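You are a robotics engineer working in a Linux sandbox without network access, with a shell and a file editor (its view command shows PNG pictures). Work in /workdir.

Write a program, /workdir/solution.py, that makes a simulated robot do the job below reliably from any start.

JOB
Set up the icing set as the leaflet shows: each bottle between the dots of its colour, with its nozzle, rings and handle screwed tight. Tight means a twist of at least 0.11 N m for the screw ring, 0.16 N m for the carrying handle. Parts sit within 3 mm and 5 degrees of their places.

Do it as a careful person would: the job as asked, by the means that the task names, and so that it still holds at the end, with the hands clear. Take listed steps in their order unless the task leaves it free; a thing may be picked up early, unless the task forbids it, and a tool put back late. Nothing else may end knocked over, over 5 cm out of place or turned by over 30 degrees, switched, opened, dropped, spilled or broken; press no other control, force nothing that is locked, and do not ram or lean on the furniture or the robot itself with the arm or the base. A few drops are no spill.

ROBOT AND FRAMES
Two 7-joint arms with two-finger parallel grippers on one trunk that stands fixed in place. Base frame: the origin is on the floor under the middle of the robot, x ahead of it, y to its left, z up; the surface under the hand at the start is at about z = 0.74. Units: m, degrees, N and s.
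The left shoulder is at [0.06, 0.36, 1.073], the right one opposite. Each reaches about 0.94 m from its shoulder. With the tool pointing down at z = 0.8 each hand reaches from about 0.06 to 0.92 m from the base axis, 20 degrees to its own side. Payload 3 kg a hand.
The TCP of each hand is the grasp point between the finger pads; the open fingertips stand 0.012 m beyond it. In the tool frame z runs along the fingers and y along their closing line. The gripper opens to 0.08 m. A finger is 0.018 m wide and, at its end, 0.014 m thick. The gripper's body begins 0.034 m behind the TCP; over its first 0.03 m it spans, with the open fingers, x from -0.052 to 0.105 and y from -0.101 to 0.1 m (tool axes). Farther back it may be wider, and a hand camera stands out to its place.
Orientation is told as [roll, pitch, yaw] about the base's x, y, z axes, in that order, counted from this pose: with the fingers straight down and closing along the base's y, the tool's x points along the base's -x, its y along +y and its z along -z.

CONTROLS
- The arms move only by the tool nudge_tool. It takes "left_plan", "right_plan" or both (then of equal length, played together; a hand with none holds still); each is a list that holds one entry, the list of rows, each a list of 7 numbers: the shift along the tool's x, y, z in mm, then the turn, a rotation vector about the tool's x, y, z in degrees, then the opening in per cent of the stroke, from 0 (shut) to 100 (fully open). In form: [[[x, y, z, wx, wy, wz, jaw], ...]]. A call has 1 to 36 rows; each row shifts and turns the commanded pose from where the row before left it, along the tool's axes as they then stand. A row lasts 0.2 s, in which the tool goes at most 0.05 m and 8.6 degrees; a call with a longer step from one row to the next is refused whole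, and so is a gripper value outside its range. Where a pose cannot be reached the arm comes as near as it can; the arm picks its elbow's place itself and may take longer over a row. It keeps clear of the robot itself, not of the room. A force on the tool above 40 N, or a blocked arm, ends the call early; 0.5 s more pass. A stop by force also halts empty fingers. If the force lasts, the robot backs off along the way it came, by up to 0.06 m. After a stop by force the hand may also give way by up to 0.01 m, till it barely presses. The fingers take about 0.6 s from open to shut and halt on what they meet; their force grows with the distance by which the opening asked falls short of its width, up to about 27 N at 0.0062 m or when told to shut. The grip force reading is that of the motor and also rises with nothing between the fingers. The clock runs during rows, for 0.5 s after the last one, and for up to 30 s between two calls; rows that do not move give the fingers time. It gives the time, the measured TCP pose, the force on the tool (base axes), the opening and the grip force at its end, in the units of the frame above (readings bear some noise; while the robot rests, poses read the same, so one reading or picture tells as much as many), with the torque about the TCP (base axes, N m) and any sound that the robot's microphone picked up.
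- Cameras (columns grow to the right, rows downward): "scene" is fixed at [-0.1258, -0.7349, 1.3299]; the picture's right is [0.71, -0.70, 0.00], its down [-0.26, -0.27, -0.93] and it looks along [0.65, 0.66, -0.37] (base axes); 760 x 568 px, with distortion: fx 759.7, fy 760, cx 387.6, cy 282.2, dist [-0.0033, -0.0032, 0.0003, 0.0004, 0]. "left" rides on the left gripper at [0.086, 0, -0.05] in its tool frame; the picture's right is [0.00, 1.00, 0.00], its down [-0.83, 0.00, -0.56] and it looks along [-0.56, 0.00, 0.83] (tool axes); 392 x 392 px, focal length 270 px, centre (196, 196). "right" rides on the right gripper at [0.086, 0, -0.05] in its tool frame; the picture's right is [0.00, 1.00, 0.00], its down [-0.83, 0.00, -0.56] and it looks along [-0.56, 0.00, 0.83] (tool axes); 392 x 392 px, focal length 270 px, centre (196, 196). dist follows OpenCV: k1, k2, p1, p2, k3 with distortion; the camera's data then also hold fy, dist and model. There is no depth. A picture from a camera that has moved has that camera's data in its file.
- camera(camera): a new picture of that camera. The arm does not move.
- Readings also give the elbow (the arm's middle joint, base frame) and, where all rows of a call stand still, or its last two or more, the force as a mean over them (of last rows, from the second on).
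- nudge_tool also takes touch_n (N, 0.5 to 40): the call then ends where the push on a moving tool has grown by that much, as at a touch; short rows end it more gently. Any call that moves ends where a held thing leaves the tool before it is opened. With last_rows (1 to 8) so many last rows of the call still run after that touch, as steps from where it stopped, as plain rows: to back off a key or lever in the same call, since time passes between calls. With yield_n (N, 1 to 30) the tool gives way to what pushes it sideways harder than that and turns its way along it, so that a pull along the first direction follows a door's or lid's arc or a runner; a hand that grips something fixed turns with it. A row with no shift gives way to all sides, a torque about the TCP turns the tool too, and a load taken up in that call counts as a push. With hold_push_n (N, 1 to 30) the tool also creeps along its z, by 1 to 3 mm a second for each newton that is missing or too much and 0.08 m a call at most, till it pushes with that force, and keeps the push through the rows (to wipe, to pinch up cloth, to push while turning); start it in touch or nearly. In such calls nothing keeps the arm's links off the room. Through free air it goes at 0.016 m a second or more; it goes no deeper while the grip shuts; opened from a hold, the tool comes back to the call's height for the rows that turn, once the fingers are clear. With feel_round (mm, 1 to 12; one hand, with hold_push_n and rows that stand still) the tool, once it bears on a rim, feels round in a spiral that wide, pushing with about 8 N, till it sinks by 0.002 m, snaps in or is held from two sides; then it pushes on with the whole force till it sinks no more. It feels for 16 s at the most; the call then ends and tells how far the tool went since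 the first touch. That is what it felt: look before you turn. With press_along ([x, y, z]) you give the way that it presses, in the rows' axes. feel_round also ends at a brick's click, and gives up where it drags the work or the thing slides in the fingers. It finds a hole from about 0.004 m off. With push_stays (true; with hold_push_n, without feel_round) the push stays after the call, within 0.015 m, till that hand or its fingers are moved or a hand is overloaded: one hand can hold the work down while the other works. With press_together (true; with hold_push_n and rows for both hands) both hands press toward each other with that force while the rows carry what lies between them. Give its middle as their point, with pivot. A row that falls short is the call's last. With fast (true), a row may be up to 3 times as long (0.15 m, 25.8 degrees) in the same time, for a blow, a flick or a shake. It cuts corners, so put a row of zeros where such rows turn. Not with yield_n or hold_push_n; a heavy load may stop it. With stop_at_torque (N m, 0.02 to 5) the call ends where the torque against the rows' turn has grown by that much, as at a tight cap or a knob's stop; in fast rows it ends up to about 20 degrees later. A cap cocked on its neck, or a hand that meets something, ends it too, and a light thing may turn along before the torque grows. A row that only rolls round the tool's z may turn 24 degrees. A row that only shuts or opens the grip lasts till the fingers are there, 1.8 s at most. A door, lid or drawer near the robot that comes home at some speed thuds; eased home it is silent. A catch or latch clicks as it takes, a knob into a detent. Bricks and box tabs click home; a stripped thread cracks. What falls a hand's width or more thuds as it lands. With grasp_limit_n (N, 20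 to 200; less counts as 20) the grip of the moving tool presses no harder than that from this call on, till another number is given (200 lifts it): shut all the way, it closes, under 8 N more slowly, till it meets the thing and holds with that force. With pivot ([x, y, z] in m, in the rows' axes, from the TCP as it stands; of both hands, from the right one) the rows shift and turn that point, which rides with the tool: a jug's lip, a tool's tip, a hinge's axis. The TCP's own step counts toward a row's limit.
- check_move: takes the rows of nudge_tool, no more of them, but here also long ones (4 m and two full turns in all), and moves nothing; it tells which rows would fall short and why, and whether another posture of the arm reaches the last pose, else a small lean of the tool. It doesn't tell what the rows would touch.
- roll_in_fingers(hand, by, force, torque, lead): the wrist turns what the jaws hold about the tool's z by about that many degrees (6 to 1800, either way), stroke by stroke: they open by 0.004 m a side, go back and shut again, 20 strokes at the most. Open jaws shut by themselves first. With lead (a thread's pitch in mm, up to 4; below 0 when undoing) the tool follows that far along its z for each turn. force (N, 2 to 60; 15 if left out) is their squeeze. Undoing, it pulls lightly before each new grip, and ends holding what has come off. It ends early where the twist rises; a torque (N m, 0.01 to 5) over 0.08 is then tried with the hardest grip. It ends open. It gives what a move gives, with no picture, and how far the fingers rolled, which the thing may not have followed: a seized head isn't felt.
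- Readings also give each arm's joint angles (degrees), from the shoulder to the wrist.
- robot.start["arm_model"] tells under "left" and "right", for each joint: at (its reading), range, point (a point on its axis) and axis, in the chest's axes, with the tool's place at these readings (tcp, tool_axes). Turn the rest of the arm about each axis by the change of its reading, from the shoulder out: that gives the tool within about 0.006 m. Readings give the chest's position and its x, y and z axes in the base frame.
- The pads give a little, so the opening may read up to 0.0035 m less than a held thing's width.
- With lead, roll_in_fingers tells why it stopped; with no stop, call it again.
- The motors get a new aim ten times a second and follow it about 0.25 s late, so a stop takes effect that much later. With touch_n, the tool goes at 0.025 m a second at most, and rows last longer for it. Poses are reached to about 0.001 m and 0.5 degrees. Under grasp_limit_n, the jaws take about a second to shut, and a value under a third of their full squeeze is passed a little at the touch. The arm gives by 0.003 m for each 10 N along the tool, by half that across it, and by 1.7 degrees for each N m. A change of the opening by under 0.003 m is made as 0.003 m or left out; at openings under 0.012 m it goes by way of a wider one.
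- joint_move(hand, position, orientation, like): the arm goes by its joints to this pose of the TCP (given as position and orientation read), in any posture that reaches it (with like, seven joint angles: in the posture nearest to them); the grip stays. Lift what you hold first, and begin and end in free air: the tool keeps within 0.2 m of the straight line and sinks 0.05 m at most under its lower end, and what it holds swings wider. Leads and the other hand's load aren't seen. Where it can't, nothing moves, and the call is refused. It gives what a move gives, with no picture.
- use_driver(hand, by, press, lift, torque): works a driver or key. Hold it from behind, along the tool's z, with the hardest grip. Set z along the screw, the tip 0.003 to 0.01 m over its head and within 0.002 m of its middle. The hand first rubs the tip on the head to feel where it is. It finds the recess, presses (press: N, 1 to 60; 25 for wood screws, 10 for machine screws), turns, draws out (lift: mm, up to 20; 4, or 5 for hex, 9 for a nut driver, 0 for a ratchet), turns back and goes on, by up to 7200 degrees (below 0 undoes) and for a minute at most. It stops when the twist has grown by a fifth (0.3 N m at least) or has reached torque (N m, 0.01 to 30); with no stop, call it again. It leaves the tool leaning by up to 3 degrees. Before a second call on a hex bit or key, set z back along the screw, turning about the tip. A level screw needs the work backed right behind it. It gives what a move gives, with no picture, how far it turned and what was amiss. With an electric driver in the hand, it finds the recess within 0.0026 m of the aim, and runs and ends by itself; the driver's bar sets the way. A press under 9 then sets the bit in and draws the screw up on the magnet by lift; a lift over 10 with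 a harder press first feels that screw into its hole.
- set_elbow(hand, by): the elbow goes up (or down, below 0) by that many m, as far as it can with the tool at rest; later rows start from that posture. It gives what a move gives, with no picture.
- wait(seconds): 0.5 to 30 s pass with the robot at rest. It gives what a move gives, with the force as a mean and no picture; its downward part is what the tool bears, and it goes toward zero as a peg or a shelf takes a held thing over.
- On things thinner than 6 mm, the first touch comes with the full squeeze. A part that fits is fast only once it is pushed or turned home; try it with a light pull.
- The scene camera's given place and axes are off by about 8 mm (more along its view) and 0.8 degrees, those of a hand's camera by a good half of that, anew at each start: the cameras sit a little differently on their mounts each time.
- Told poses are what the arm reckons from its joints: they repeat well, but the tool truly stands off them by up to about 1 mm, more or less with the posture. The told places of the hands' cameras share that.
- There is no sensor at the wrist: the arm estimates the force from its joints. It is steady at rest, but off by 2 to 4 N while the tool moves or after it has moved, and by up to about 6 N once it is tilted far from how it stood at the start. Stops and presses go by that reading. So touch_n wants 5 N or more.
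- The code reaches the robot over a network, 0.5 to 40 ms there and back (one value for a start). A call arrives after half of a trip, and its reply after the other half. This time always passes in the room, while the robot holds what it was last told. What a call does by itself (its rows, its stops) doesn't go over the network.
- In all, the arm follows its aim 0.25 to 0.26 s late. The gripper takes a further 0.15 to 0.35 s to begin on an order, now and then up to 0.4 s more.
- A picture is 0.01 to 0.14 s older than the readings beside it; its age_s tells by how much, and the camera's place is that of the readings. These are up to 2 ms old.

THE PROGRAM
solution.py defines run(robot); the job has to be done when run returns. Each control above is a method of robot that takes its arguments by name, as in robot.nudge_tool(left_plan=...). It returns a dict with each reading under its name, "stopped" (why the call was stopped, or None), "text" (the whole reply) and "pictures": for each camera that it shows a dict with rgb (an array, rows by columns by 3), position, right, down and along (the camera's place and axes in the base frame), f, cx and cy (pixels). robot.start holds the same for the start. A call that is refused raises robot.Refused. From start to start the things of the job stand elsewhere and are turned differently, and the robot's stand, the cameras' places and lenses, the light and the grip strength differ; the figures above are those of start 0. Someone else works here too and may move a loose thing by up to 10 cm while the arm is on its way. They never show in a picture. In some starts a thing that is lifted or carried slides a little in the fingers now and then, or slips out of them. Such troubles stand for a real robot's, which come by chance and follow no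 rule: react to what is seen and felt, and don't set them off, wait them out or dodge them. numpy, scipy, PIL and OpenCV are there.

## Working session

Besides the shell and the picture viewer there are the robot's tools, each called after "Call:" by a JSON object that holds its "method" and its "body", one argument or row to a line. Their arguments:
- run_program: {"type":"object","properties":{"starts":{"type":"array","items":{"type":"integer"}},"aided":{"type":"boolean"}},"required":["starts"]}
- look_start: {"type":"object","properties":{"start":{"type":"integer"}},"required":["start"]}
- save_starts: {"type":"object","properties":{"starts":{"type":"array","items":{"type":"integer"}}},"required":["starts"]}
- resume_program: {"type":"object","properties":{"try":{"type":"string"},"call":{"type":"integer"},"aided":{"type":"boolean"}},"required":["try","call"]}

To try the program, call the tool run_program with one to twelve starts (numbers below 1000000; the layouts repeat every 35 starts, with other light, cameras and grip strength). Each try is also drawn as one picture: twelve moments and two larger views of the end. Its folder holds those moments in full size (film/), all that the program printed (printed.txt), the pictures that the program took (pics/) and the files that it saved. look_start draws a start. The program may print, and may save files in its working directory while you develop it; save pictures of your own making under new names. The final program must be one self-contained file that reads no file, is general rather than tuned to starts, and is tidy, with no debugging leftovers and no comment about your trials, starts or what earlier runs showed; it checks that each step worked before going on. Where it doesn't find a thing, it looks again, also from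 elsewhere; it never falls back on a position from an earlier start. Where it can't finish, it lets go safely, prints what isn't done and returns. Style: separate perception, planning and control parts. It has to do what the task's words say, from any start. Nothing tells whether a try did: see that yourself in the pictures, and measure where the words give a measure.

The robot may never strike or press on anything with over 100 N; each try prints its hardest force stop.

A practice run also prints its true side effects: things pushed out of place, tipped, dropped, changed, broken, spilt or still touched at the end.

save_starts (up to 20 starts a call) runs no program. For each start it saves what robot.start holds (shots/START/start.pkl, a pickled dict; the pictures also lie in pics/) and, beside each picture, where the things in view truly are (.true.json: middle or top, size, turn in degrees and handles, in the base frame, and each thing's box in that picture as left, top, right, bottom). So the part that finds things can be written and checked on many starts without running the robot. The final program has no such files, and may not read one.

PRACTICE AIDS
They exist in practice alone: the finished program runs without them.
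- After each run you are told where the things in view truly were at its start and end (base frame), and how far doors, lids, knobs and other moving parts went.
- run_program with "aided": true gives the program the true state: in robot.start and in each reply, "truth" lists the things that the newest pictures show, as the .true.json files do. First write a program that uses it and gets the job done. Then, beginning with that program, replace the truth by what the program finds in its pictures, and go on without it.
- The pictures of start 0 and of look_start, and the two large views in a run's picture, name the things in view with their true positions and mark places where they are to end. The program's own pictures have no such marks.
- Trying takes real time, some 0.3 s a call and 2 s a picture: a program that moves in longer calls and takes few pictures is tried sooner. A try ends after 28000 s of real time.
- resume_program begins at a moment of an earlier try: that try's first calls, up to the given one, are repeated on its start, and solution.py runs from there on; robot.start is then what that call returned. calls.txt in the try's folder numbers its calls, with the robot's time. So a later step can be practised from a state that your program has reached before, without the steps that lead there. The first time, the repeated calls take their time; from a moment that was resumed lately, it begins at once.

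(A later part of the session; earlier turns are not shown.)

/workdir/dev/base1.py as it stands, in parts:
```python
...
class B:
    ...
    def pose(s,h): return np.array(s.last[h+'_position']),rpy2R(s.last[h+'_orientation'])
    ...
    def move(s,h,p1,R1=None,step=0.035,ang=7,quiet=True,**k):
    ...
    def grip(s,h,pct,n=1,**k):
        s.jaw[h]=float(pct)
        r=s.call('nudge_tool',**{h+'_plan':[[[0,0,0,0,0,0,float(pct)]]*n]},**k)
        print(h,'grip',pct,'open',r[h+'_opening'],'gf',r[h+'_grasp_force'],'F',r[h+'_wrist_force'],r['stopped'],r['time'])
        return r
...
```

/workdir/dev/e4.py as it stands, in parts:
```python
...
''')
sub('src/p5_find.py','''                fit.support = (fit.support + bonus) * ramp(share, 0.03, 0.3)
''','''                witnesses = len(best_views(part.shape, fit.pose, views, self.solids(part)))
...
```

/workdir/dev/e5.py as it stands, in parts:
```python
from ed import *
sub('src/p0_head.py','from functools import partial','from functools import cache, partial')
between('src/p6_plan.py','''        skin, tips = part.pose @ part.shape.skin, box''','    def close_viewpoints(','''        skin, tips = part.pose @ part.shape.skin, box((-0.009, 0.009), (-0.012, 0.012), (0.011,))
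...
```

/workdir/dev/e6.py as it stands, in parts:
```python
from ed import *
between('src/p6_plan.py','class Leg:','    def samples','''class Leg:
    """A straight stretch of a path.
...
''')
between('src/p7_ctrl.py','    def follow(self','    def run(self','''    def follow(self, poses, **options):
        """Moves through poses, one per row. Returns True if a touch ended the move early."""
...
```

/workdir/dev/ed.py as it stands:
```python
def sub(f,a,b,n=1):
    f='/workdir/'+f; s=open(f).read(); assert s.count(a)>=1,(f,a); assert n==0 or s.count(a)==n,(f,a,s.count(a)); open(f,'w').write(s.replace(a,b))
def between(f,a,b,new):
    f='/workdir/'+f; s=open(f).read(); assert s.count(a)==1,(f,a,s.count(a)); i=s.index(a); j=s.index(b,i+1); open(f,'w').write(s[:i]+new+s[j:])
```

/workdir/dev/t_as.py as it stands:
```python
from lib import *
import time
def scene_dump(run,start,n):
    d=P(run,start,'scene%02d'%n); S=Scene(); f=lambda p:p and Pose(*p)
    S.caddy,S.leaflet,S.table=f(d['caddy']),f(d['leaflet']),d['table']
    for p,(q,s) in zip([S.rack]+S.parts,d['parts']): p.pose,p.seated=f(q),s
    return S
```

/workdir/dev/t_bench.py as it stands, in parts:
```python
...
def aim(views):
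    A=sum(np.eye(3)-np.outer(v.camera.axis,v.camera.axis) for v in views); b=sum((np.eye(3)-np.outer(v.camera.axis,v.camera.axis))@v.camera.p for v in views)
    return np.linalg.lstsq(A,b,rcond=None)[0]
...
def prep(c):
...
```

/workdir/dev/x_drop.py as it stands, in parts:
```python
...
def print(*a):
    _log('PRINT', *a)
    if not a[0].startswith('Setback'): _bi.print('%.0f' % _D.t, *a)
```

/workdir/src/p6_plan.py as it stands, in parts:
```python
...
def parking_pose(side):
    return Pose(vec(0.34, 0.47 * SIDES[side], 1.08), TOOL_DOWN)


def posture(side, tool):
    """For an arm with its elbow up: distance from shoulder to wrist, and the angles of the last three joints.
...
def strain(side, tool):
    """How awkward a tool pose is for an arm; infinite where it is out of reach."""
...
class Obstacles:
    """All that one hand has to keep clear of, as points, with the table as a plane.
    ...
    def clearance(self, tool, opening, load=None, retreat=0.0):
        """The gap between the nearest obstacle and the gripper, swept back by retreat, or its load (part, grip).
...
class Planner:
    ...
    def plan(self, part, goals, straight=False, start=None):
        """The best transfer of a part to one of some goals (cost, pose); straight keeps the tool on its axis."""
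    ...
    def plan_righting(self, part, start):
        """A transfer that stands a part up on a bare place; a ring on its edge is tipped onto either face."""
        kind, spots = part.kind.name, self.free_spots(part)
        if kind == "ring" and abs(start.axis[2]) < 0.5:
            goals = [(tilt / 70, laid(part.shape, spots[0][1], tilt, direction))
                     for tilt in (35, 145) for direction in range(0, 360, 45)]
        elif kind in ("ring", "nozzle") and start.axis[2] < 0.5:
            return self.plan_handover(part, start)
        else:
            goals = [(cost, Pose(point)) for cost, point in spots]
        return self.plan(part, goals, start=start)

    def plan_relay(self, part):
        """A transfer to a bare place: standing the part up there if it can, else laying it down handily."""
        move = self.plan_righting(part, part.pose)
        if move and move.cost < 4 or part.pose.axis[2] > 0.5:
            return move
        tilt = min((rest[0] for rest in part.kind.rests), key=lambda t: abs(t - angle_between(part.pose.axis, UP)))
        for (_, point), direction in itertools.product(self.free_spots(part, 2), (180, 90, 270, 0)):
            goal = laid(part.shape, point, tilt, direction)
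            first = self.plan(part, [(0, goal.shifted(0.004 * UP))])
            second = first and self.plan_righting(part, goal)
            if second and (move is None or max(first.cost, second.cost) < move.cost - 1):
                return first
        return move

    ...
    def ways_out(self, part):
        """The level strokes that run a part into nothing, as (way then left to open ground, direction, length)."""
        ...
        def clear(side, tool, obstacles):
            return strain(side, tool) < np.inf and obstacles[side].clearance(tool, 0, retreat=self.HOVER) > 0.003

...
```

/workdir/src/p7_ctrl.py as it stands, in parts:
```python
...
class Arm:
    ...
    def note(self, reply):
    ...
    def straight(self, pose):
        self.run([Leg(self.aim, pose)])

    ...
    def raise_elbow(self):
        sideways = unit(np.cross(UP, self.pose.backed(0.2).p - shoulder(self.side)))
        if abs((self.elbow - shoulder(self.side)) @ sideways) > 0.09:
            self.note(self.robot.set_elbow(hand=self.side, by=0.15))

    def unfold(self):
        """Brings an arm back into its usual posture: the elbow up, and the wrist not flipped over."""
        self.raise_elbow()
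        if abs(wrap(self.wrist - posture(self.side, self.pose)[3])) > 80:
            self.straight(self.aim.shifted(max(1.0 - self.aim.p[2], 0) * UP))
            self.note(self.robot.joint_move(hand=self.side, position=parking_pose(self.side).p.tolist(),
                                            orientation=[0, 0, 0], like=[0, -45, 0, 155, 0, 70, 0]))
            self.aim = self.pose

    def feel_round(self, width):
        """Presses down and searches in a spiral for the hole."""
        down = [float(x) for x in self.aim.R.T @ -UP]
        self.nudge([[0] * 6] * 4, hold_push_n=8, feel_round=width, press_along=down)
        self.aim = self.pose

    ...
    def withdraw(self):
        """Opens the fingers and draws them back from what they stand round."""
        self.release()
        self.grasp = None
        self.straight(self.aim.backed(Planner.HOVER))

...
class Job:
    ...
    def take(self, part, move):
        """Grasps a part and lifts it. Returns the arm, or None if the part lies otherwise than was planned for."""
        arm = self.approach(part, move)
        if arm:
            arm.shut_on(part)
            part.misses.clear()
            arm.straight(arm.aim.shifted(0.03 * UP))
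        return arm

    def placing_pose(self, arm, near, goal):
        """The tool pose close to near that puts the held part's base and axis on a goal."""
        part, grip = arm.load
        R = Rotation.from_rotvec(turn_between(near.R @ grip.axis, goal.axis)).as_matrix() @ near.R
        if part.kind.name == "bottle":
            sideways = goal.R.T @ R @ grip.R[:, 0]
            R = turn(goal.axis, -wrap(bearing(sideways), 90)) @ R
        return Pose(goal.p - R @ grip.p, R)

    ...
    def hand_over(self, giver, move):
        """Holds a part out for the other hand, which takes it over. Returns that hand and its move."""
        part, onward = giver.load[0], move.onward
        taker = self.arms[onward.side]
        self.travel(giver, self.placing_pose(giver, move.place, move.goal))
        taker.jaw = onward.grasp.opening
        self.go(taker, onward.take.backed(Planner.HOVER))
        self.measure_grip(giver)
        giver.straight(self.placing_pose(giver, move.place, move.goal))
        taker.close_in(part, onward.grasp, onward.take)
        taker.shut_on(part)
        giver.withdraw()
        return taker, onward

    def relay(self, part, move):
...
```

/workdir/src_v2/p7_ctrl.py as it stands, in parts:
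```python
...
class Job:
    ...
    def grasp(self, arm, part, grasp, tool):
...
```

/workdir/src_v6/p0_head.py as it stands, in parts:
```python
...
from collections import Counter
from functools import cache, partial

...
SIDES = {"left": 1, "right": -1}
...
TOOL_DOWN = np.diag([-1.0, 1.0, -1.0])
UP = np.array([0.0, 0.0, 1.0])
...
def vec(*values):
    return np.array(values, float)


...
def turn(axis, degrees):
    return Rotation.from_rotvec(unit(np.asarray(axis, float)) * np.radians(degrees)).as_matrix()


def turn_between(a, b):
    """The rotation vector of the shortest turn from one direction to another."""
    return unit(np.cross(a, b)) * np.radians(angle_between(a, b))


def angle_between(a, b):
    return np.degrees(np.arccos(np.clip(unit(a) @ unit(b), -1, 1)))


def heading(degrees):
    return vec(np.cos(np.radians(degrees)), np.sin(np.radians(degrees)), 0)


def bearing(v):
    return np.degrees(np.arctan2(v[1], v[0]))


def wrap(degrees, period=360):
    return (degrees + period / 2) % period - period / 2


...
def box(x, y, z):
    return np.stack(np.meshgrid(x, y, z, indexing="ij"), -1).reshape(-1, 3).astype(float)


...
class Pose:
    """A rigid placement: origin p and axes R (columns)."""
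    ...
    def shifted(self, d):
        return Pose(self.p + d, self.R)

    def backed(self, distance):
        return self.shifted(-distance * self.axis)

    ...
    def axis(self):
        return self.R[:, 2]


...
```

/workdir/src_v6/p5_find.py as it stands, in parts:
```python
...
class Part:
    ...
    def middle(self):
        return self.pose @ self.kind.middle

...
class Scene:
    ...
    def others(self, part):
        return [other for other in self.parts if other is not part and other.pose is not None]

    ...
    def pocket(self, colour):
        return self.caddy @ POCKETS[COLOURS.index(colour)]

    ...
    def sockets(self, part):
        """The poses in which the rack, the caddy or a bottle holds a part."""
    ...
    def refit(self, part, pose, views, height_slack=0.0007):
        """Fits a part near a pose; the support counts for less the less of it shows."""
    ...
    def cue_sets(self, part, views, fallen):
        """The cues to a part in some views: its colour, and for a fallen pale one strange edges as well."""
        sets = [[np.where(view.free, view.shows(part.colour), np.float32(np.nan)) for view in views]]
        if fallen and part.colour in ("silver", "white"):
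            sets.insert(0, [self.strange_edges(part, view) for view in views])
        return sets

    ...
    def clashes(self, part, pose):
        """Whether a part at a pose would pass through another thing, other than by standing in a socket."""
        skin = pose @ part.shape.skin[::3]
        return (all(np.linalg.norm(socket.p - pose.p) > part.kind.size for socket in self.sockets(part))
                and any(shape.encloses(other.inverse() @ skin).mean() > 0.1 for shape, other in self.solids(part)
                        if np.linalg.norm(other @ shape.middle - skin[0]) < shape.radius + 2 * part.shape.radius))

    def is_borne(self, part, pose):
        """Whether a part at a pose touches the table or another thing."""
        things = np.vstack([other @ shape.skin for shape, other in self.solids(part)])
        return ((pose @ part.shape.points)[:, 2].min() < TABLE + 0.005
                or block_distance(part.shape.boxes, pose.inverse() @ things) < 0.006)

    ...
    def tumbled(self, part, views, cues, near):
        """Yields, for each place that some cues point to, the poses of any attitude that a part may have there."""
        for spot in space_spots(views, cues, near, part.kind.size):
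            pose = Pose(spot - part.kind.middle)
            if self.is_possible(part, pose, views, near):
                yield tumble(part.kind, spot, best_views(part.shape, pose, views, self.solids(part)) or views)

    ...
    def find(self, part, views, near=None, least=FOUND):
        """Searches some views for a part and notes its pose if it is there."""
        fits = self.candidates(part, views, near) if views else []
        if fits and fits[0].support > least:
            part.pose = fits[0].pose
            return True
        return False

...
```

```bash
cd /workdir && cat > dev/e7.py <<'E'
from ed import *
between('src/p7_ctrl.py','    def unfold(self','    def feel_round','''    def is_flipped(self):
        return abs(wrap(self.wrist - posture(self.side, self.pose)[3])) > 80

    def unfold(self):
        """Brings an arm back into its usual posture: the elbow up, and the wrist not flipped over."""
        self.raise_elbow()
        if self.is_flipped():
            self.straight(self.aim.shifted(max(1.02 - self.aim.p[2], 0) * UP))
            self.straight(Pose(self.aim.p, aligning(self.aim.axis, -UP) @ self.aim.R))
        if self.is_flipped():
            with suppress(self.robot.Refused):
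                self.note(self.robot.joint_move(hand=self.side, position=parking_pose(self.side).p.tolist(),
                                                orientation=[0, 0, 0], like=[0, -45, 0, 155, 0, 70, 0]))
            self.aim = self.pose

''')
sub('src/p0_head.py','from functools','from contextlib import suppress\nfrom functools')
sub('src/p0_head.py','def angle_between','''def aligning(a, b):
    """The shortest turn from one direction to another."""
    return Rotation.from_rotvec(turn_between(a, b)).as_matrix()


def angle_between''')
sub('src/p7_ctrl.py','R = Rotation.from_rotvec(turn_between(near.R @ grip.axis, goal.axis)).as_matrix() @ near.R','R = aligning(near.R @ grip.axis, goal.axis) @ near.R')
sub('src/p7_ctrl.py','''        """Grasps a part and lifts it. Returns the arm, or None if the part lies otherwise than was planned for."""
''','''        """Grasps a part and lifts it. Returns the arm, or None if the part lies otherwise than was planned for.

        A handle that sits cocked on its peg is set straight first, as it would take the rack along.
        """
''')
sub('src/p7_ctrl.py','''            part.misses.clear()
''','''            part.misses.clear()
            if part is self.scene.handle and 4 < angle_between(part.pose.axis, UP) < 30:
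                arm.straight(self.placing_pose(arm, arm.aim, Pose(part.pose.p)))
''')
sub('src/p7_ctrl.py','''        taker = self.arms[onward.side]
''','''        taker = self.arms[onward.side]
        part.misses[move.grasp.key] += 1
''')
sub('src/p7_ctrl.py','''        giver.withdraw()
''','''        giver.withdraw()
        part.misses.clear()
''')
sub('src/p6_plan.py','for tilt in (35, 145) for','for tilt in (35, 48, 132, 145) for')
sub('src/p6_plan.py','''            if second and (move is None or max(first.cost, second.cost) < move.cost - 1):
''','''            margin = 1 if np.linalg.norm((part.middle - point)[:2]) > 0.04 else 3
            if second and (move is None or max(first.cost, second.cost) < move.cost - margin):
''')
E
cd dev && python3 e7.py; export OMP_NUM_THREADS=1 OPENBLAS_NUM_THREADS=1; ../L 19 28 60 250 200 | grep "find\|TRUE\|DUMP" | cut -c1-200; cat t_fp.py t_v.py
```

```text
 70.9 DUMP 1 search
 74.7 TRUE pink icing bottle [0.696,0.092,0.8] yaw -91.0 tilt 56 was [0.753,0.155,0.789]
 77.9 find pink bottle [13,14] 10.2s | 0.35 at [0.6932,0.0753,0.7948] tilt 92.3 err [-2.8,-16.7,-5.2] tilt 56 yaw -8.4 | 0.30 at [0.7264,0.1072,0.7626] tilt 92.2 err [30.4,15.2,-37.4] tilt 56 yaw -22.
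 96.4 find pink bottle [13,14,15,16] 22.0s | 0.30 at [0.6924,0.0756,0.7974] tilt 95.7 err [-3.6,-16.4,-2.6] tilt 56 yaw -8.1 | 0.18 at [0.6966,0.0792,0.8237] tilt 0.1 err [0.6,-12.8,23.7] tilt 56 yaw 
 134.2 find pink bottle [17,18,19,20,21] 0.9s | 0.35 at [0.6942,0.077,0.7956] tilt 91.3 err [-1.8,-15.0,-4.4] tilt 56 yaw -9.8 | 0.17 at [0.6767,0.0933,0.8243] tilt 0.1 err [-19.3,1.3,24.3] tilt 56 ya
 151.5 find pink bottle [22,23,24,25,26] 0.8s | 0.52 at [0.6933,0.093,0.802] tilt 84.4 err [-2.7,1.0,2.0] tilt 56 yaw -27.3 | 0.34 at [0.6869,0.0757,0.8021] tilt 84.7 err [-9.1,-16.3,2.1] tilt 56 yaw 
 151.5 DUMP 2 inspect
 162.3 find pink bottle [27,28] 22.4s | 0.32 at [0.6916,0.0896,0.802] tilt 83.2 err [-4.4,-2.4,2.0] tilt 56 yaw -24.2 | 0.32 at [0.6905,0.0893,0.8101] tilt 108.0 err [-5.5,-2.7,10.1] tilt 56 yaw 24.9
 162.3 DUMP 3 inspect
 195.6 find pink bottle [29,30] 20.0s | 0.51 at [0.6959,0.0909,0.8064] tilt 61.2 err [-0.1,-1.1,6.4] tilt 56 yaw 37.3 | 0.34 at [0.6979,0.0772,0.7972] tilt 92.5 err [1.9,-14.8,-2.8] tilt 56 yaw 0.7
 218.0 find pink bottle [31,32] 10.0s | 0.32 at [0.6907,0.0952,0.8201] tilt 146.2 err [-5.3,3.2,20.1] tilt 56 yaw -3.4 | 0.31 at [0.6883,0.0788,0.8053] tilt 88.7 err [-7.7,-13.2,5.3] tilt 56 yaw -24.7
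 244.1 find pink bottle [33,34,35,36,37] 1.1s | 0.42 at [0.6934,0.0758,0.7961] tilt 89.0 err [-2.6,-16.2,-3.9] tilt 56 yaw -8.3 | 0.20 at [0.692,0.073,0.8239] tilt 0.1 err [-4.0,-19.0,23.9] tilt 56 ya
from t_bench import *
C=[c for c in cases([int(sys.argv[1])]) if c[1]==int(sys.argv[2]) and c[5][0] in map(int,sys.argv[3:])]
ims=[]
for c in C:
    if len(c[5])>2: continue
    S,part,views,near,t=prep(c); F=S.candidates(part,views,near); print(c,[(round(f.support,2),round(f.seen,2)) for f in F[:3]])
    ims+=[lab(draw(v,[(part.shape,F[0].pose)],2,260),v.n) for v in views]
save('a',grid(ims,4))
from lib import *
ims=[]
for a in sys.argv[2:]:
    s,n=map(int,a.split(':')); ims.append(lab(flip(P(int(sys.argv[1]),s,'v%03d'%n)['pic']['rgb'],1),a))
save('a',grid(ims,3))
```

```bash
cd /workdir/dev && export OMP_NUM_THREADS=1 OPENBLAS_NUM_THREADS=1; python3 t_v.py 19 28:13 28:14 28:27 28:28 28:29 28:30; cat t_bench.py; cat ../src/p3_fit.py
```

```text
from t_as import *
import re,collections,multiprocessing as mp
NAMES=['pink bottle','green bottle','chocolate bottle','handle','ring','ring','ring','gold nozzle','blue nozzle','silver nozzle']
KEY={'pink bottle':'pink','green bottle':'green','chocolate bottle':'chocolate','handle':'handle','ring':'screw','gold nozzle':'gold','blue nozzle':'blue','silver nozzle':'silver'}
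def aim(views):
    A=sum(np.eye(3)-np.outer(v.camera.axis,v.camera.axis) for v in views); b=sum((np.eye(3)-np.outer(v.camera.axis,v.camera.axis))@v.camera.p for v in views)
    return np.linalg.lstsq(A,b,rcond=None)[0]
def cases(runs):
    out=[]
    for run in runs:
        for d in sorted(glob.glob('/workdir/runs/%03d_start*'%run)):
            st=int(d.split('start')[1]); dump=None; name=None
            for l in open(d+'/log.txt'):
                m=re.search(r'DUMP (\d+) (search|inspect)',l)
                if m: dump=int(m[1]); why=m[2]; name=None; continue
                m=re.search(r'(== search|-- inspect) (.*)',l)
                if m: name=m[2].strip(); continue
                m=re.search(r'find (.*?) (\[[\d, ]+\])',l)
                if m and dump and m[1]==name and 2<=len(eval(m[2]))<=4:
                    out.append((run,st,dump,why,name,eval(m[2])))
    return out
def prep(c):
    run,st,dump,why,name,ns=c
    S=scene_dump(run,st,dump); views=[V(run,st,n) for n in ns]; near=aim(views[:2]); 
    idx=[i for i,n in enumerate(NAMES) if n==name]
    if name=='ring':
        idx=sorted(idx,key=lambda i:-1 if S.parts[i].pose is None else np.linalg.norm(S.parts[i].middle-near))
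    part=S.parts[idx[0]]
    if why=='search': part.pose=None
    T=[t for v in views for t in tr(v,KEY[name]) if ('rack' not in t['name'])]
    if name=='ring': T=[t for t in T if all(np.linalg.norm(r.middle-t['centre'])>.012 for r in S.rings if r is not part and r.pose)]
    t=min(T,key=lambda t:np.linalg.norm(near-t['centre'])) if T else None
    return S,part,views,near,t
def one(c):
    S,part,views,near,t=prep(c); t0=time.time(); F=S.candidates(part,views,near); dt=time.time()-t0
    f=F[0] if F else None
    e=None if not(f and t) else np.linalg.norm(f.pose@part.shape.middle-t['centre'])*1e3
    sight=t and max(v.in_sight(np.array([t['centre']]),S.solids(part)).mean() for v in views)
    return c,t and (np.round(t['centre'],3).tolist(),t['tilt']),f and round(float(f.support),2),f and int(angle_between(f.pose.axis,UP)),e and round(e,1),round(dt,1),sight,t and round(np.linalg.norm((near-t['centre'])[:2]),2)
if __name__=='__main__':
    runs=[int(a) for a in sys.argv[1].split(',')]; per=int(sys.argv[2]); only=sys.argv[3] if len(sys.argv)>3 else ''
    f='/workdir/dev/bench_%s.pkl'%sys.argv[1]
    if os.path.exists(f): C=pickle.load(open(f,'rb'))
    else:
        C=[]
        for c in cases(runs):
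            try: t=prep(c)[4]
            except Exception as e: print('skip',c,e); continue
            C.append((c,t and tuple(np.round(np.array(t['centre'])/.01).astype(int))))
        pickle.dump(C,open(f,'wb'))
    n=collections.Counter(); sel=[]
    for c,k in C:
        k=(c[0],c[1],c[3],c[4],k); n[k]+=1
        if n[k]<=per and only in c[4]: sel.append(c)
    good=0;T=0
    with mp.Pool(2) as p:
        for r in p.imap(one,sel):
            ok=r[4] is not None and r[4]<5 and r[2]>.5; good+=ok; T+=r[5]
            if not ok or r[5]>25: print('OK ' if ok else 'BAD',*r[0],'true',r[1],'sup',r[2],'tilt',r[3],'err',r[4],'%.0fs'%r[5],'sight',r[6],'off',r[7])
    print(good,'of',len(sel),'mean %.1fs'%(T/len(sel)))


def edge_candidates(view, uv, normals, reach):
    """Offsets and strengths of the three clearest edges along each normal."""
    steps = np.arange(-reach - 0.5, reach + 0.6, 0.5)
    tangents = normals[:, ::-1] * vec(-1, 1)
    grid = (uv[:, None, None] + normals[:, None, None] * steps[:, None, None]
            + tangents[:, None, None] * vec(-1, 0, 1)[:, None])
    gx, gy = sample(view.gx, grid).mean(2), sample(view.gy, grid).mean(2)
    across, along = (np.linalg.norm(gx * d[:, :1, None] + gy * d[:, 1:, None], axis=2) for d in (normals, tangents))
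    across = ndimage.gaussian_filter1d(across, 1.0, axis=1, mode="nearest")
    left, middle, right = across[:, :-2], across[:, 1:-1], across[:, 2:]
    clear = np.maximum(middle - along[:, 1:-1], 0) * (middle > left) * (middle >= right)
    offsets = steps[1:-1] + 0.25 * (right - left) / np.maximum(2 * middle - left - right, 1e-6)
    best = np.argsort(-clear, axis=1)[:, :3]
    clear = np.take_along_axis(clear, best, 1)
    return np.take_along_axis(offsets, best, 1), clear / (clear + 0.04) * (clear > 0.008)


class Fit:
    """A pose found from pictures, with the share of its outline that edges confirm and the share in view."""

    def __init__(self, pose, support, seen):
        self.pose, self.support, self.seen = pose, support, seen


def fit_outline(shape, start, views, spread, reach=4.0, pivot=None, axes=np.eye(3), blockers=(), held=False):
    """Moves a shape until its outline lies on the pictures' edges.

    spread holds how far it may shift along (m) and turn about (degrees) the given axes; edges behind the
    blockers are left out.
    """
    scale = np.r_[spread[:3], np.radians(spread[3:])]
    middle = start @ shape.middle if pivot is None else pivot

    def posed(x):
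        R = Rotation.from_rotvec(axes @ (x[3:] * scale[3:])).as_matrix()
        return Pose(middle + axes @ (x[:3] * scale[:3]) + R @ (start.p - middle), R @ start.R)

    x = np.zeros(6)
    support = seen = 0.0
    for width in (reach, max(reach / 2, 2.0), 2.0):
        pose, slopes, offsets, strengths, total = posed(x), [], [], [], 0
        for view in views:
            points, normals = shape.outline(pose, view)
            uv = view.project(pose @ points)
            keep = ((uv > 2) & (uv < len(view.rgb) - 3)).all(1) if held else view.in_sight(pose @ points, blockers)
            total += len(keep)
            if keep.sum() < 5:
                continue
            points, normals, uv = points[keep], normals[keep], uv[keep]
            slopes.append(np.array([((view.project(posed(x + d) @ points) - uv) * normals).sum(1) / 0.01
                                    for d in np.eye(6) * 0.01]).T)
            offset, strength = edge_candidates(view, uv, normals, width)
            offsets.append(offset)
            strengths.append(strength)
        if not slopes:
            return Fit(start, 0.0, 0.0)
        J, offset, strength = np.vstack(slopes), np.vstack(offsets), np.vstack(strengths)
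        step = np.zeros(6)
        for sigma in np.geomspace(width * 0.6, 0.6, 8):
            miss = offset - (J @ step)[:, None]
            weight = strength * np.exp(-0.5 * (miss / sigma) ** 2)
            weight /= weight.sum(1, keepdims=True) + 0.15
            trust = 0.5 / (sigma + 0.4) ** 2
            step = np.linalg.solve(trust * J.T @ (J * weight.sum(1)[:, None]) + np.eye(6),
                                   trust * J.T @ (weight * offset).sum(1) - x)
        x = x + step
        miss = offset - (J @ step)[:, None]
        support = (np.minimum(strength / 0.45, 1) * np.exp(-0.5 * (miss / 0.9) ** 2)).max(1).mean()
        seen = len(J) / total
    return Fit(posed(x), support, seen)
```

View /workdir/view/a.png

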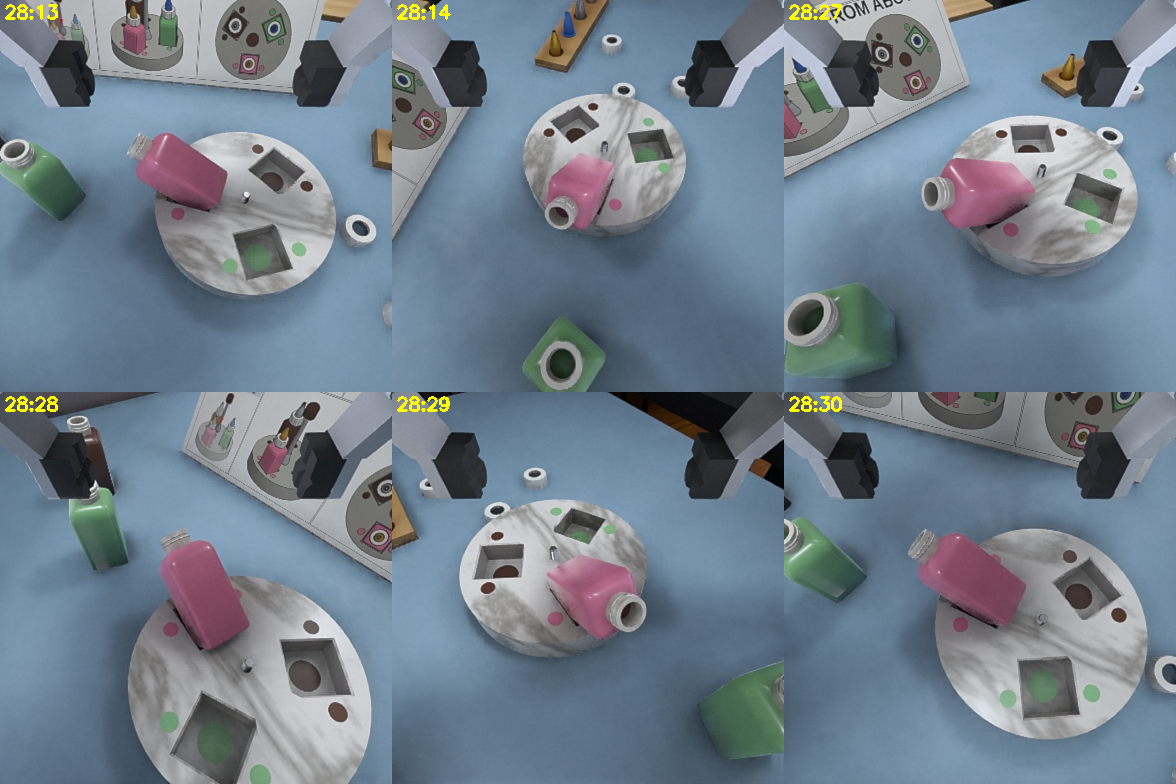

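```bash
cd /workdir/dev && export OMP_NUM_THREADS=1 OPENBLAS_NUM_THREADS=1; cat > t_ask.py <<'E'
from t_bench import *
for c in [(19,28,1,'search','pink bottle',[13,14]),(19,28,2,'inspect','pink bottle',[27,28]),(19,28,3,'inspect','pink bottle',[29,30])]:
    S,part,views,near,t=prep(c); cues=S.cue_sets(part,views,True)[0]; print(c,t['centre'])
    for k,poses in zip(range(2),S.tumbled(part,views,cues,near)):
        for p in poses:
            f=S.refit(part,p,views); q=f.pose
            print(' ',k,'sup %.2f seen %.2f'%(f.support,f.seen),'tilt %.0f->%.0f'%(angle_between(p.axis,UP),angle_between(q.axis,UP)),np.round((q@part.shape.middle-t['centre'])*1e3,1),'clash',S.clashes(part,q),'borne',S.is_borne(part,q),'sock %.3f'%min(np.linalg.norm(s.p-q.p) for s in S.sockets(part)))
E
python3 t_ask.py; cat ../src/p2_shapes.py
```

```text
(19, 28, 1, 'search', 'pink bottle', [13, 14]) [0.696, 0.092, 0.8]
  0 sup 0.32 seen 1.00 tilt 142->139 [-50.7  -6.4  43.7] clash False borne False sock 0.143
  0 sup 0.33 seen 1.00 tilt 146->141 [-47.1  -6.5  37.1] clash False borne False sock 0.136
  0 sup 0.34 seen 1.00 tilt 137->138 [-22.7 -18.4  45.7] clash False borne False sock 0.141
  0 sup 0.35 seen 0.86 tilt 155->156 [-54.7 -32.   -5.5] clash True borne True sock 0.102
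(19, 28, 2, 'inspect', 'pink bottle', [27, 28]) [0.696, 0.092, 0.8]
  0 sup 0.89 seen 0.90 tilt 55->55 [-0.6  0.9  0. ] clash True borne True sock 0.029
  0 sup 0.89 seen 0.90 tilt 56->55 [-0.6  0.9  0. ] clash True borne True sock 0.029
  0 sup 0.89 seen 0.90 tilt 53->55 [-0.6  0.9  0. ] clash True borne True sock 0.029
  0 sup 0.89 seen 0.90 tilt 54->55 [-0.6  0.9 -0. ] clash True borne True sock 0.029
  1 sup 0.37 seen 1.00 tilt 108->106 [-5.3 -2.3  9.2] clash False borne True sock 0.079
  1 sup 0.35 seen 0.90 tilt 163->161 [ -4.4 -23.4   4.4] clash True borne True sock 0.102
  1 sup 0.32 seen 1.00 tilt 68->65 [ -9.3 -17.2  16.6] clash False borne True sock 0.065
  1 sup 0.31 seen 1.00 tilt 125->122 [-14.1 -30.6  32.1] clash False borne False sock 0.114
(19, 28, 3, 'inspect', 'pink bottle', [29, 30]) [0.696, 0.092, 0.8]
  0 sup 0.88 seen 0.91 tilt 56->55 [-0.7  0.7  0.2] clash True borne True sock 0.029
  0 sup 0.88 seen 0.91 tilt 56->55 [-0.7  0.7  0.2] clash True borne True sock 0.029
  0 sup 0.88 seen 0.91 tilt 56->55 [-0.7  0.7  0.2] clash True borne True sock 0.029
  0 sup 0.69 seen 0.81 tilt 124->124 [ -0.9 -17.1 -11.7] clash True borne True sock 0.079
  1 sup 0.88 seen 0.91 tilt 54->55 [-0.7  0.7  0.2] clash True borne True sock 0.029
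  1 sup 0.36 seen 1.00 tilt 124->125 [-3.5  0.5  6.7] clash False borne True sock 0.087
  1 sup 0.30 seen 1.00 tilt 46->45 [ -8.3 -11.9  15.9] clash False borne True sock 0.052
  1 sup 0.27 seen 1.00 tilt 70->70 [-2.  -9.  13.1] clash False borne True sock 0.073


def finger_bodies(side, opening):
    """The pad and the shank of one finger as convex bodies in the tool frame."""
    pad = np.vstack([box((-0.009, 0.009), (0, 0.014), (0.010,)), box((-0.009, 0.009), (0, 0.017), (-0.009,))])
    shank = np.vstack([box((-0.011, 0.011), (0.008, 0.018), (-0.006,)), box((-0.016, 0.016), (0.018, 0.05), (-0.034,))])
    return [(body + vec(0, opening / 2, 0)) * vec(1, side, 1) for body in (pad, shank)]


def rounded_square(half, corner, z):
    t = np.radians([0, 30, 60, 90])
    arc = np.c_[half - corner + corner * np.cos(t), half - corner + corner * np.sin(t), np.full(4, z)]
    return np.vstack([arc @ turn(UP, 90 * k).T for k in range(4)])


def revolved(*profile):
    """A convex body of revolution from (height, radius) pairs in millimetres."""
    return np.vstack([circle(r / 1000, z / 1000) for z, r in profile])


def skin_of(body, planes, step):
    """Points spread over the surface of a convex body."""
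    axes = [np.linspace(a, b, int((b - a) / step) + 2) for a, b in zip(body.min(0), body.max(0))]
    points = np.stack(np.meshgrid(*axes), -1).reshape(-1, 3)
    beyond = points @ planes[:, :3].T + planes[:, 3]
    depth, face = beyond.max(1), beyond.argmax(1)
    return (points - depth[:, None] * planes[face, :3])[np.abs(depth) < step / 2]


class Shape:
    """Convex bodies stacked along z, each with a material, and flat rims (body, loop, facing up or down)."""

    def __init__(self, bodies, materials, rims=(), step=0.004):
        self.bodies, self.materials, self.rims = bodies, materials, rims
        self.points = np.vstack(bodies)
        self.height = self.points[:, 2].max()
        self.middle = vec(0, 0, self.height / 2)
        self.radius = np.linalg.norm(self.points - self.middle, axis=1).max()
        self.planes = [np.unique(ConvexHull(body).equations.round(6), axis=0) for body in bodies]
        self.boxes = np.array([(body.min(0), body.max(0)) for body in bodies])
        self.skin = np.vstack([skin_of(body, planes, step) for body, planes in zip(bodies, self.planes)])

    def hides(self, eye, points, margin=0.0012):
        """Which sight lines from an eye to some points pass through the shape; all in the shape's frame."""
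        rays = points - eye
        rays *= 1 - 2 * margin / np.linalg.norm(rays, axis=1, keepdims=True)
        share = np.clip(rays @ (self.middle - eye) / (rays * rays).sum(1), 0, 1)
        near = np.linalg.norm(eye + share[:, None] * rays - self.middle, axis=1) < self.radius + margin
        hidden = np.zeros(len(points), bool)
        for planes in self.planes if near.any() else ():
            first, last = (p @ planes[:, :3].T + planes[:, 3] - margin for p in (eye, eye + rays[near]))
            crossing = first / (first - last + 1e-12)
            enter = np.where(first > 0, np.where(last > 0, 2, crossing), 0).max(1)
            leave = np.where((first <= 0) & (last > 0), crossing, 1).min(1)
            hidden[near] |= enter < leave
        return hidden

    def encloses(self, points, margin=0.003):
        """Which points, in the shape's frame, lie well inside it."""
        return np.any([(points @ planes[:, :3].T + planes[:, 3]).max(1) < -margin for planes in self.planes], 0)

    def outline(self, pose, view, spacing=2.0):
        """Points of the visible edges in the shape's frame, with their normals in the picture."""
        eye = (pose.inverse() @ view.camera.p)[2]
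        loops = [(k, body[hull(view.project(pose @ body))]) for k, body in enumerate(self.bodies)]
        polygons = [view.project(pose @ loop) for _, loop in loops]
        loops += [(k, rim) for k, rim, facing in self.rims if (eye - rim[0, 2]) * facing > 0]
        points, normals = [], []
        for index, (k, loop) in enumerate(loops):
            loop = np.vstack([loop, loop[:1]])
            uv = view.project(pose @ loop)
            edge = np.diff(uv, axis=0)
            length = np.r_[0, np.cumsum(np.linalg.norm(edge, axis=1) + 1e-9)]
            at = np.linspace(0, length[-1], int(np.clip(length[-1] / spacing, 8, 150)), endpoint=False)
            i = np.searchsorted(length, at, side="right") - 1
            share = ((at - length[i]) / (length[i + 1] - length[i]))[:, None]
            spot = loop[i] + share * (loop[i + 1] - loop[i])
            spot_uv = view.project(pose @ spot)
            keep = (index < len(polygons)) | (depth_inside(polygons[k], spot_uv) > 0.7)
            for j, polygon in enumerate(polygons):
                in_front = eye > self.boxes[j, 0, 2] if j > k else eye < self.boxes[j, 1, 2]
                if j != k and (in_front or self.materials[j] == self.materials[k]):
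                    keep &= depth_inside(polygon, spot_uv) < (0.3 if in_front else 0.8)
            points.append(spot[keep])
            normals.append((edge[i][:, ::-1] * vec(1, -1) / (length[i + 1] - length[i])[:, None])[keep])
        return np.vstack(points), np.vstack(normals)


# The caddy's pockets and dots in its own frame, in the order of COLOURS, two dots to a pocket.
POCKETS = [Pose(POCKET_CIRCLE * heading(120 * k) + POCKET_FLOOR * UP, turn(UP, 120 * k)) for k in range(3)]
DOTS = np.array([DOT_CIRCLE * heading(120 * k + side * DOT_SPREAD) + DOT_HEIGHT * UP
                 for k in range(3) for side in (-1, 1)])

BOTTLE = Shape(
    [np.vstack([rounded_square(0.0217, 0.005, 0.0005), rounded_square(0.0217, 0.005, 0.0727),
                rounded_square(0.020, 0.005, 0.0788), rounded_square(0.0138, 0.008, 0.085)]),
     revolved((85, 12.45), (98.2, 12.45))],
    ["body", "white"], [(1, revolved((98.2, 8.9)), 1), (1, revolved((98.2, 12.45)), 1)])
RING = Shape([revolved((0, 16.45), (15.5, 16.45))], ["white"],
             [(0, revolved((15.5, 9.05)), 1), (0, revolved((15.5, 16.45)), 1),
              (0, revolved((0, 12.5)), -1), (0, revolved((0, 16.45)), -1)])
NOZZLE = Shape([revolved((0, 8), (7, 8)), revolved((7, 12), (9, 12)), revolved((9, 8.4), (19.5, 8.4), (40.8, 3))],
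               ["body"] * 3)
HANDLE = Shape([revolved((0, 12), (3, 12), (20, 7), (21, 5)), revolved((21, 5), (112, 5)),
                revolved((112, 7), (118, 16.1), (137, 16.1), (140, 13.2))], ["steel", "steel", "wood"])
RACK = Shape([box((-0.110, 0.110), (-0.028, 0.028), (0, RACK_HEIGHT))], ["wood"], step=0.005)
PEG = Shape([revolved((0, 3.5), (12, 3.5))], ["wood"])
LEAFLET = Shape([np.vstack([box((x,), (-LEAFLET_WIDTH / 2, LEAFLET_WIDTH / 2), (z,))
                            for x, z in ((0, 0), (0.135, 0.265), (0.195, 0))])], ["card"], step=0.014)
CADDY = Shape([np.vstack([circle(CADDY_RADIUS, z, 64) for z in (0, CADDY_HEIGHT)]), revolved((35, 4), (49, 4))],
              ["marble", "steel"],
              [(0, dot + circle(DOT_RADIUS, 0), 1) for dot in DOTS]
              + [(0, pocket @ rounded_square(POCKET_HALF, 0.0002, CADDY_HEIGHT - POCKET_FLOOR), 1) for pocket in POCKETS],
              step=0.008)
```

```bash
cd /workdir/dev && export OMP_NUM_THREADS=1 OPENBLAS_NUM_THREADS=1; python3 - <<'E'
from ed import *
sub('src/p5_find.py','np.linalg.norm(socket.p - pose.p) > part.kind.size for','np.linalg.norm(socket.p - pose.p) > 1.7 * part.kind.size for')
E
cat > t_ask2.py <<'E'
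from t_bench import *
c=(19,28,2,'inspect','pink bottle',[27,28])
S,part,views,near,t=prep(c); print(S.find(part,views,near),angle_between(part.pose.axis,UP)); P=Planner(S)
for m in (P.plan(part,[(0,S.pocket('pink'))]),P.plan_relay(part)): print(m and (m.side,m.cost,m.grasp.key))
E
python3 t_ask2.py; cat t_pl.py t_top.py; grep -n "DUMP\|plan gold\|handover gold" ../runs/019_start30/log.txt | sed -n 1,16p | cut -c1-150
```

```text
True 55.08874635530225
('left', np.float64(1.811648852027275), (0.071, -16, 0.057, 0.0))
('left', np.float64(1.06140411452473), (0.045, 55, 0.055, 0))
from t_as import *
d=lambda m:m and (m.side,round(m.cost,1),m.grasp and m.grasp.key,m.take.p.round(3).tolist(),(m.place.p-m.take.p).round(3).tolist(),int(angle_between(m.take.axis,-UP)))
for a in sys.argv[1:]:
    run,st,dump,idx=map(int,a.split(':')); S=scene_dump(run,st,dump); part=S.parts[idx]; Pl=Planner(S); t0=time.time()
    print(a,part.middle.round(3),d(Pl.plan_relay(part)),'%.0fs'%(time.time()-t0)); t0=time.time(); print('    ',d(Pl.plan_drag(part)),'%.0fs'%(time.time()-t0))
from t_mc import *
def top(S,part,c=None,k=900,half=.19,extra=()):
    c=part.middle if c is None else c; n=int(2*half*k); im=np.full((n,n,3),255,np.uint8)
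    U=lambda P:np.round(np.c_[n/2-(P[:,1]-c[1])*k,n/2-(P[:,0]-c[0])*k]).astype(np.int32)
    cv2.polylines(im,[U(S.table)],True,(0,0,255),1)
    for sh,p in sorted(S.solids(),key=lambda s:(s[1]@s[0].points)[:,2].max()):
        for b in sh.bodies:
            col=(255,0,0) if p is part.pose else (0,0,0); u=U(p@b); cv2.polylines(im,[cv2.convexHull(u)],True,col,1)
    for P in extra: cv2.polylines(im,[U(P)],False,(0,160,0),1)
    return im
if __name__=='__main__':
    ims=[]
    for s in map(int,sys.argv[2:]):
        n,S,part,goal=make(s,sys.argv[1]); Pl=Planner(S); w=Pl.ways_out(part)[0]
        ims.append(lab(top(S,part,k=700,extra=[np.array([part.middle,part.middle+w])]),s))
    save('a',grid(ims,4))
112: 122.7     DUMP 1 search
120: 129.6     DUMP 2 inspect
155: 157.8     plan gold nozzle 0.1s ('right', 'cost 0.01', [0.0235, 0.0, 0.034, 0.0], [0.741, -0.069, 0.77], [0.66, 0.0, 48.19, -46.98], [0.49, 0.081
174: 182.4     DUMP 3 search
186: 188.9     DUMP 4 inspect
195: 201.3     handover gold nozzle 0.9s None
196: 201.3     plan gold nozzle 1.1s None
197: 201.3     plan gold nozzle 1.3s None
198: 201.3     plan gold nozzle 1.1s None
199: 201.3     plan gold nozzle 1.5s None
200: 201.3     plan gold nozzle 1.6s None
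201: 201.3     plan gold nozzle 2.4s None
202: 201.3     plan gold nozzle 2.5s None
203: 201.3     plan gold nozzle 2.5s None
206: 201.3     handover gold nozzle 1.7s None
207: 201.3     plan gold nozzle 1.5s None
```

```bash
cd /workdir/dev && export OMP_NUM_THREADS=1 OPENBLAS_NUM_THREADS=1; grep -n "DUMP" ../runs/019_start30/log.txt | head -12;  grep  "DUMP\|no way" ../runs/019_start32/log.txt | sed -n 22,34p; grep -o "find gold nozzle \[[0-9, ]*\]" ../runs/019_start30/log.txt | head -3; grep "find ring" ../runs/019_start32/log.txt | head -3 | cut -c1-150
```

```text
112: 122.7     DUMP 1 search
120: 129.6     DUMP 2 inspect
174: 182.4     DUMP 3 search
186: 188.9     DUMP 4 inspect
216: 201.3     DUMP 5 search
228: 235.5     DUMP 6 inspect
257: 246.2     DUMP 7 search
268: 276.4     DUMP 8 inspect
297: 287.0     DUMP 9 search
309: 321.8     DUMP 10 inspect
351: 353.5     DUMP 11 relay
371: 380.9     DUMP 12 search
 821.6     DUMP 21 inspect
 843.8 PRINT Setback: no way was found to take the ring.
 843.8     DUMP 22 search
 935.8     DUMP 23 inspect
 968.0 PRINT Setback: no way was found to take the ring.
 968.0     DUMP 24 search
1058.9     DUMP 25 inspect
1127.0     DUMP 26 search
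1137.7     DUMP 27 inspect
1209.0     DUMP 28 search
1215.4     DUMP 29 inspect
1227.9     DUMP 30 relay
1335.8     DUMP 31 search
find gold nozzle [1, 2, 3, 4, 5, 6, 7, 8, 9, 10, 11]
find gold nozzle [27, 28]
find gold nozzle [29, 30]
  35.2     find ring [1, 2, 3, 4, 5, 6, 7, 8, 9, 10, 11] 2.3s | 0.83 at [0.4992, -0.1065, 0.7461] tilt 0.0 err [0.2, -0.5, -0.9] tilt 0 | 0.80 at [0.4
  35.2     find ring [1, 2, 3, 4, 5, 6, 7, 8, 9, 10, 11] 3.0s | 0.80 at [0.4269, 0.0976, 0.7456] tilt 0.0 err [-0.1, -0.4, -1.4] tilt 0 | 0.72 at [0.5
  35.2     find ring [1, 2, 3, 4, 5, 6, 7, 8, 9, 10, 11] 7.7s | 0.72 at [0.5338, -0.0122, 0.7464] tilt 0.1 err [0.8, -0.2, -0.6] tilt 0 | 0.49 at [0.5
```

```bash
cd /workdir/dev && export OMP_NUM_THREADS=1 OPENBLAS_NUM_THREADS=1; grep -o "find ring \[[0-9, ]*\]" ../runs/019_start32/log.txt | sed -n 4,6p; python3 t_v.py 19 30:27 30:29 30:30 32:74 32:76 32:77
```

```text
find ring [82, 83]
find ring [84, 85]
find ring [88, 89]
```

View /workdir/view/a.png

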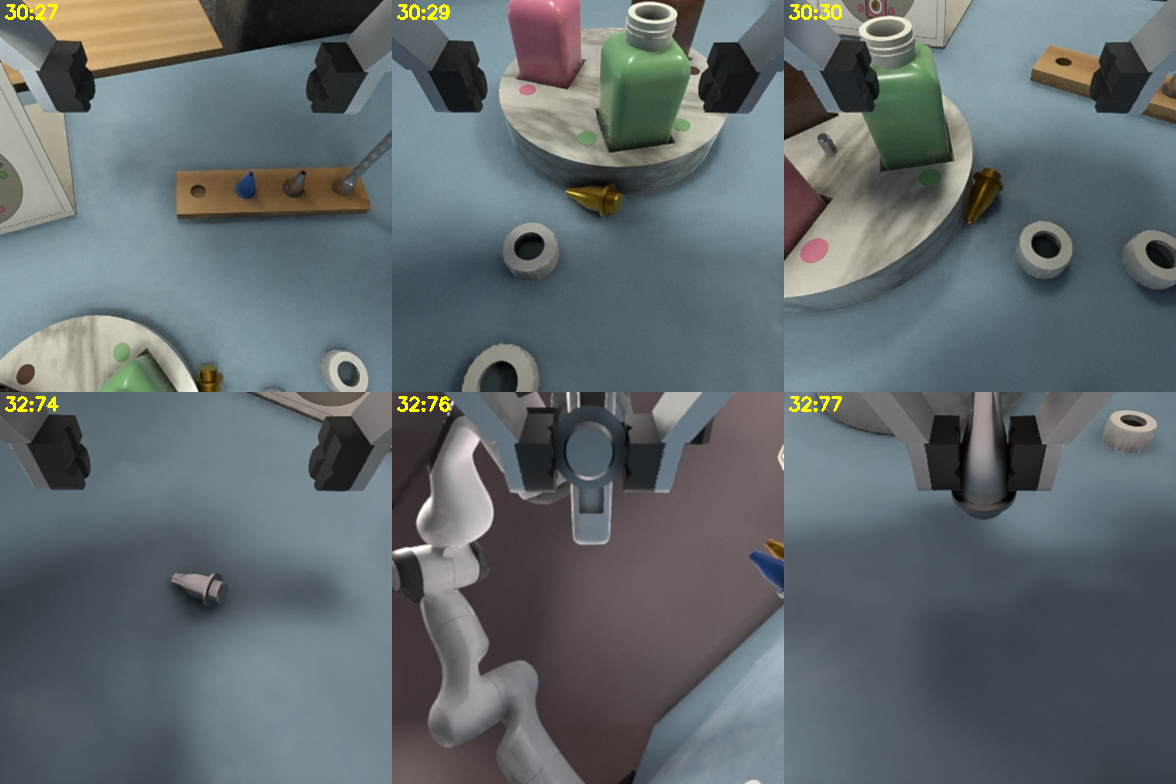

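```bash
cd /workdir/dev && export OMP_NUM_THREADS=1 OPENBLAS_NUM_THREADS=1; cat > t_dr.py <<'E'
from t_as import *
run,st,dump,idx=map(int,sys.argv[1].split(':')); S=scene_dump(run,st,dump); part=S.parts[idx]; Pl=Planner(S)
print(part.middle.round(3),part.pose.axis.round(2),'caddy',S.caddy.p.round(3),'r %.3f'%np.linalg.norm((part.middle-S.caddy.p)[:2]),[ (p.name,p.middle.round(3).tolist()) for p in S.others(part) if np.linalg.norm(p.middle-part.middle)<.13])
W=Pl.ways_out(part); print(len(W),[(round(w,3),int(bearing(d)),l) for w,d,l in W[:6]])
skin, tips = part.pose @ part.shape.skin, box((-0.009, 0.009), (-0.012, 0.012), (0.011,))
top = vec(*part.middle[:2], skin[np.linalg.norm((skin - part.middle)[:, :2], axis=1) < 0.006, 2].max())
for side in SIDES:
    O=Obstacles(S,side,part); R_=[]
    for lean,toward,yaw in itertools.product(range(0,61,12),*[range(0,360,30)]*2):
        R = turn(heading(toward), lean) @ turn(UP, yaw) @ TOOL_DOWN
        tool = Pose(top - R @ np.average(tips, 0, np.exp(-tips @ R[2] / 0.002)), R)
        R_.append((round(O.clearance(tool,0,retreat=.1),4),lean,toward,yaw,round(strain(side,tool),1),round(strain(side,tool.backed(.1)),1)))
    R_.sort(reverse=True); print(side,[tuple(map(float,r)) for r in R_[:6]],[tuple(map(float,r)) for r in R_ if r[4]<9][:4])
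E
python3 t_dr.py 19:30:6:7; python3 - <<'E'
from t_as import *
S=scene_dump(19,32,21); print([(i,p.middle.round(3).tolist(),int(angle_between(p.pose.axis,UP))) for i,p in enumerate(S.parts) if p.pose and p.kind.name=='ring'],S.caddy.p)
E
```

```text
[ 0.556 -0.025  0.749] [-0.94  0.21 -0.27] caddy [0.545 0.077 0.74 ] r 0.103 [('green bottle', [0.57, 0.028, 0.81]), ('ring', [0.525, -0.074, 0.747]), ('ring', [0.536, -0.143, 0.747])]
122 [(np.float64(0.014), -149, np.float64(0.11)), (np.float64(0.015), -59, np.float64(0.11)), (np.float64(0.015), -165, np.float64(0.13)), (np.float64(0.015), -149, np.float64(0.12)), (np.float64(0.016), -165, np.float64(0.14)), (np.float64(0.017), -149, np.float64(0.13))]
left [(0.0, 36.0, 0.0, 210.0, 0.1, 0.1), (0.0, 36.0, 0.0, 30.0, 0.7, 0.7), (-0.0008, 36.0, 330.0, 180.0, 0.1, 0.1), (-0.0008, 36.0, 330.0, 0.0, 0.4, 0.4), (-0.0011, 48.0, 330.0, 270.0, 0.1, 0.1), (-0.0011, 48.0, 330.0, 210.0, 0.0, 0.1)] [(0.0, 36.0, 0.0, 210.0, 0.1, 0.1), (0.0, 36.0, 0.0, 30.0, 0.7, 0.7), (-0.0008, 36.0, 330.0, 180.0, 0.1, 0.1), (-0.0008, 36.0, 330.0, 0.0, 0.4, 0.4)]
right [(0.0, 36.0, 0.0, 210.0, 1.8, inf), (0.0, 36.0, 0.0, 30.0, 0.7, 0.2), (-0.0008, 36.0, 330.0, 180.0, inf, 3.1), (-0.0008, 36.0, 330.0, 0.0, inf, 2.2), (-0.0011, 48.0, 330.0, 270.0, inf, inf), (-0.0011, 48.0, 330.0, 210.0, inf, inf)] [(0.0, 36.0, 0.0, 210.0, 1.8, inf), (0.0, 36.0, 0.0, 30.0, 0.7, 0.2), (-0.0011, 48.0, 270.0, 210.0, 1.3, 1.0), (-0.0011, 48.0, 270.0, 150.0, 1.3, 1.0)]
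[(4, [0.499, -0.106, 0.747], 0), (5, [0.427, 0.098, 0.746], 0), (6, [0.601, 0.102, 0.791], 87)] [0.61758332 0.09566155 0.73999936]
```

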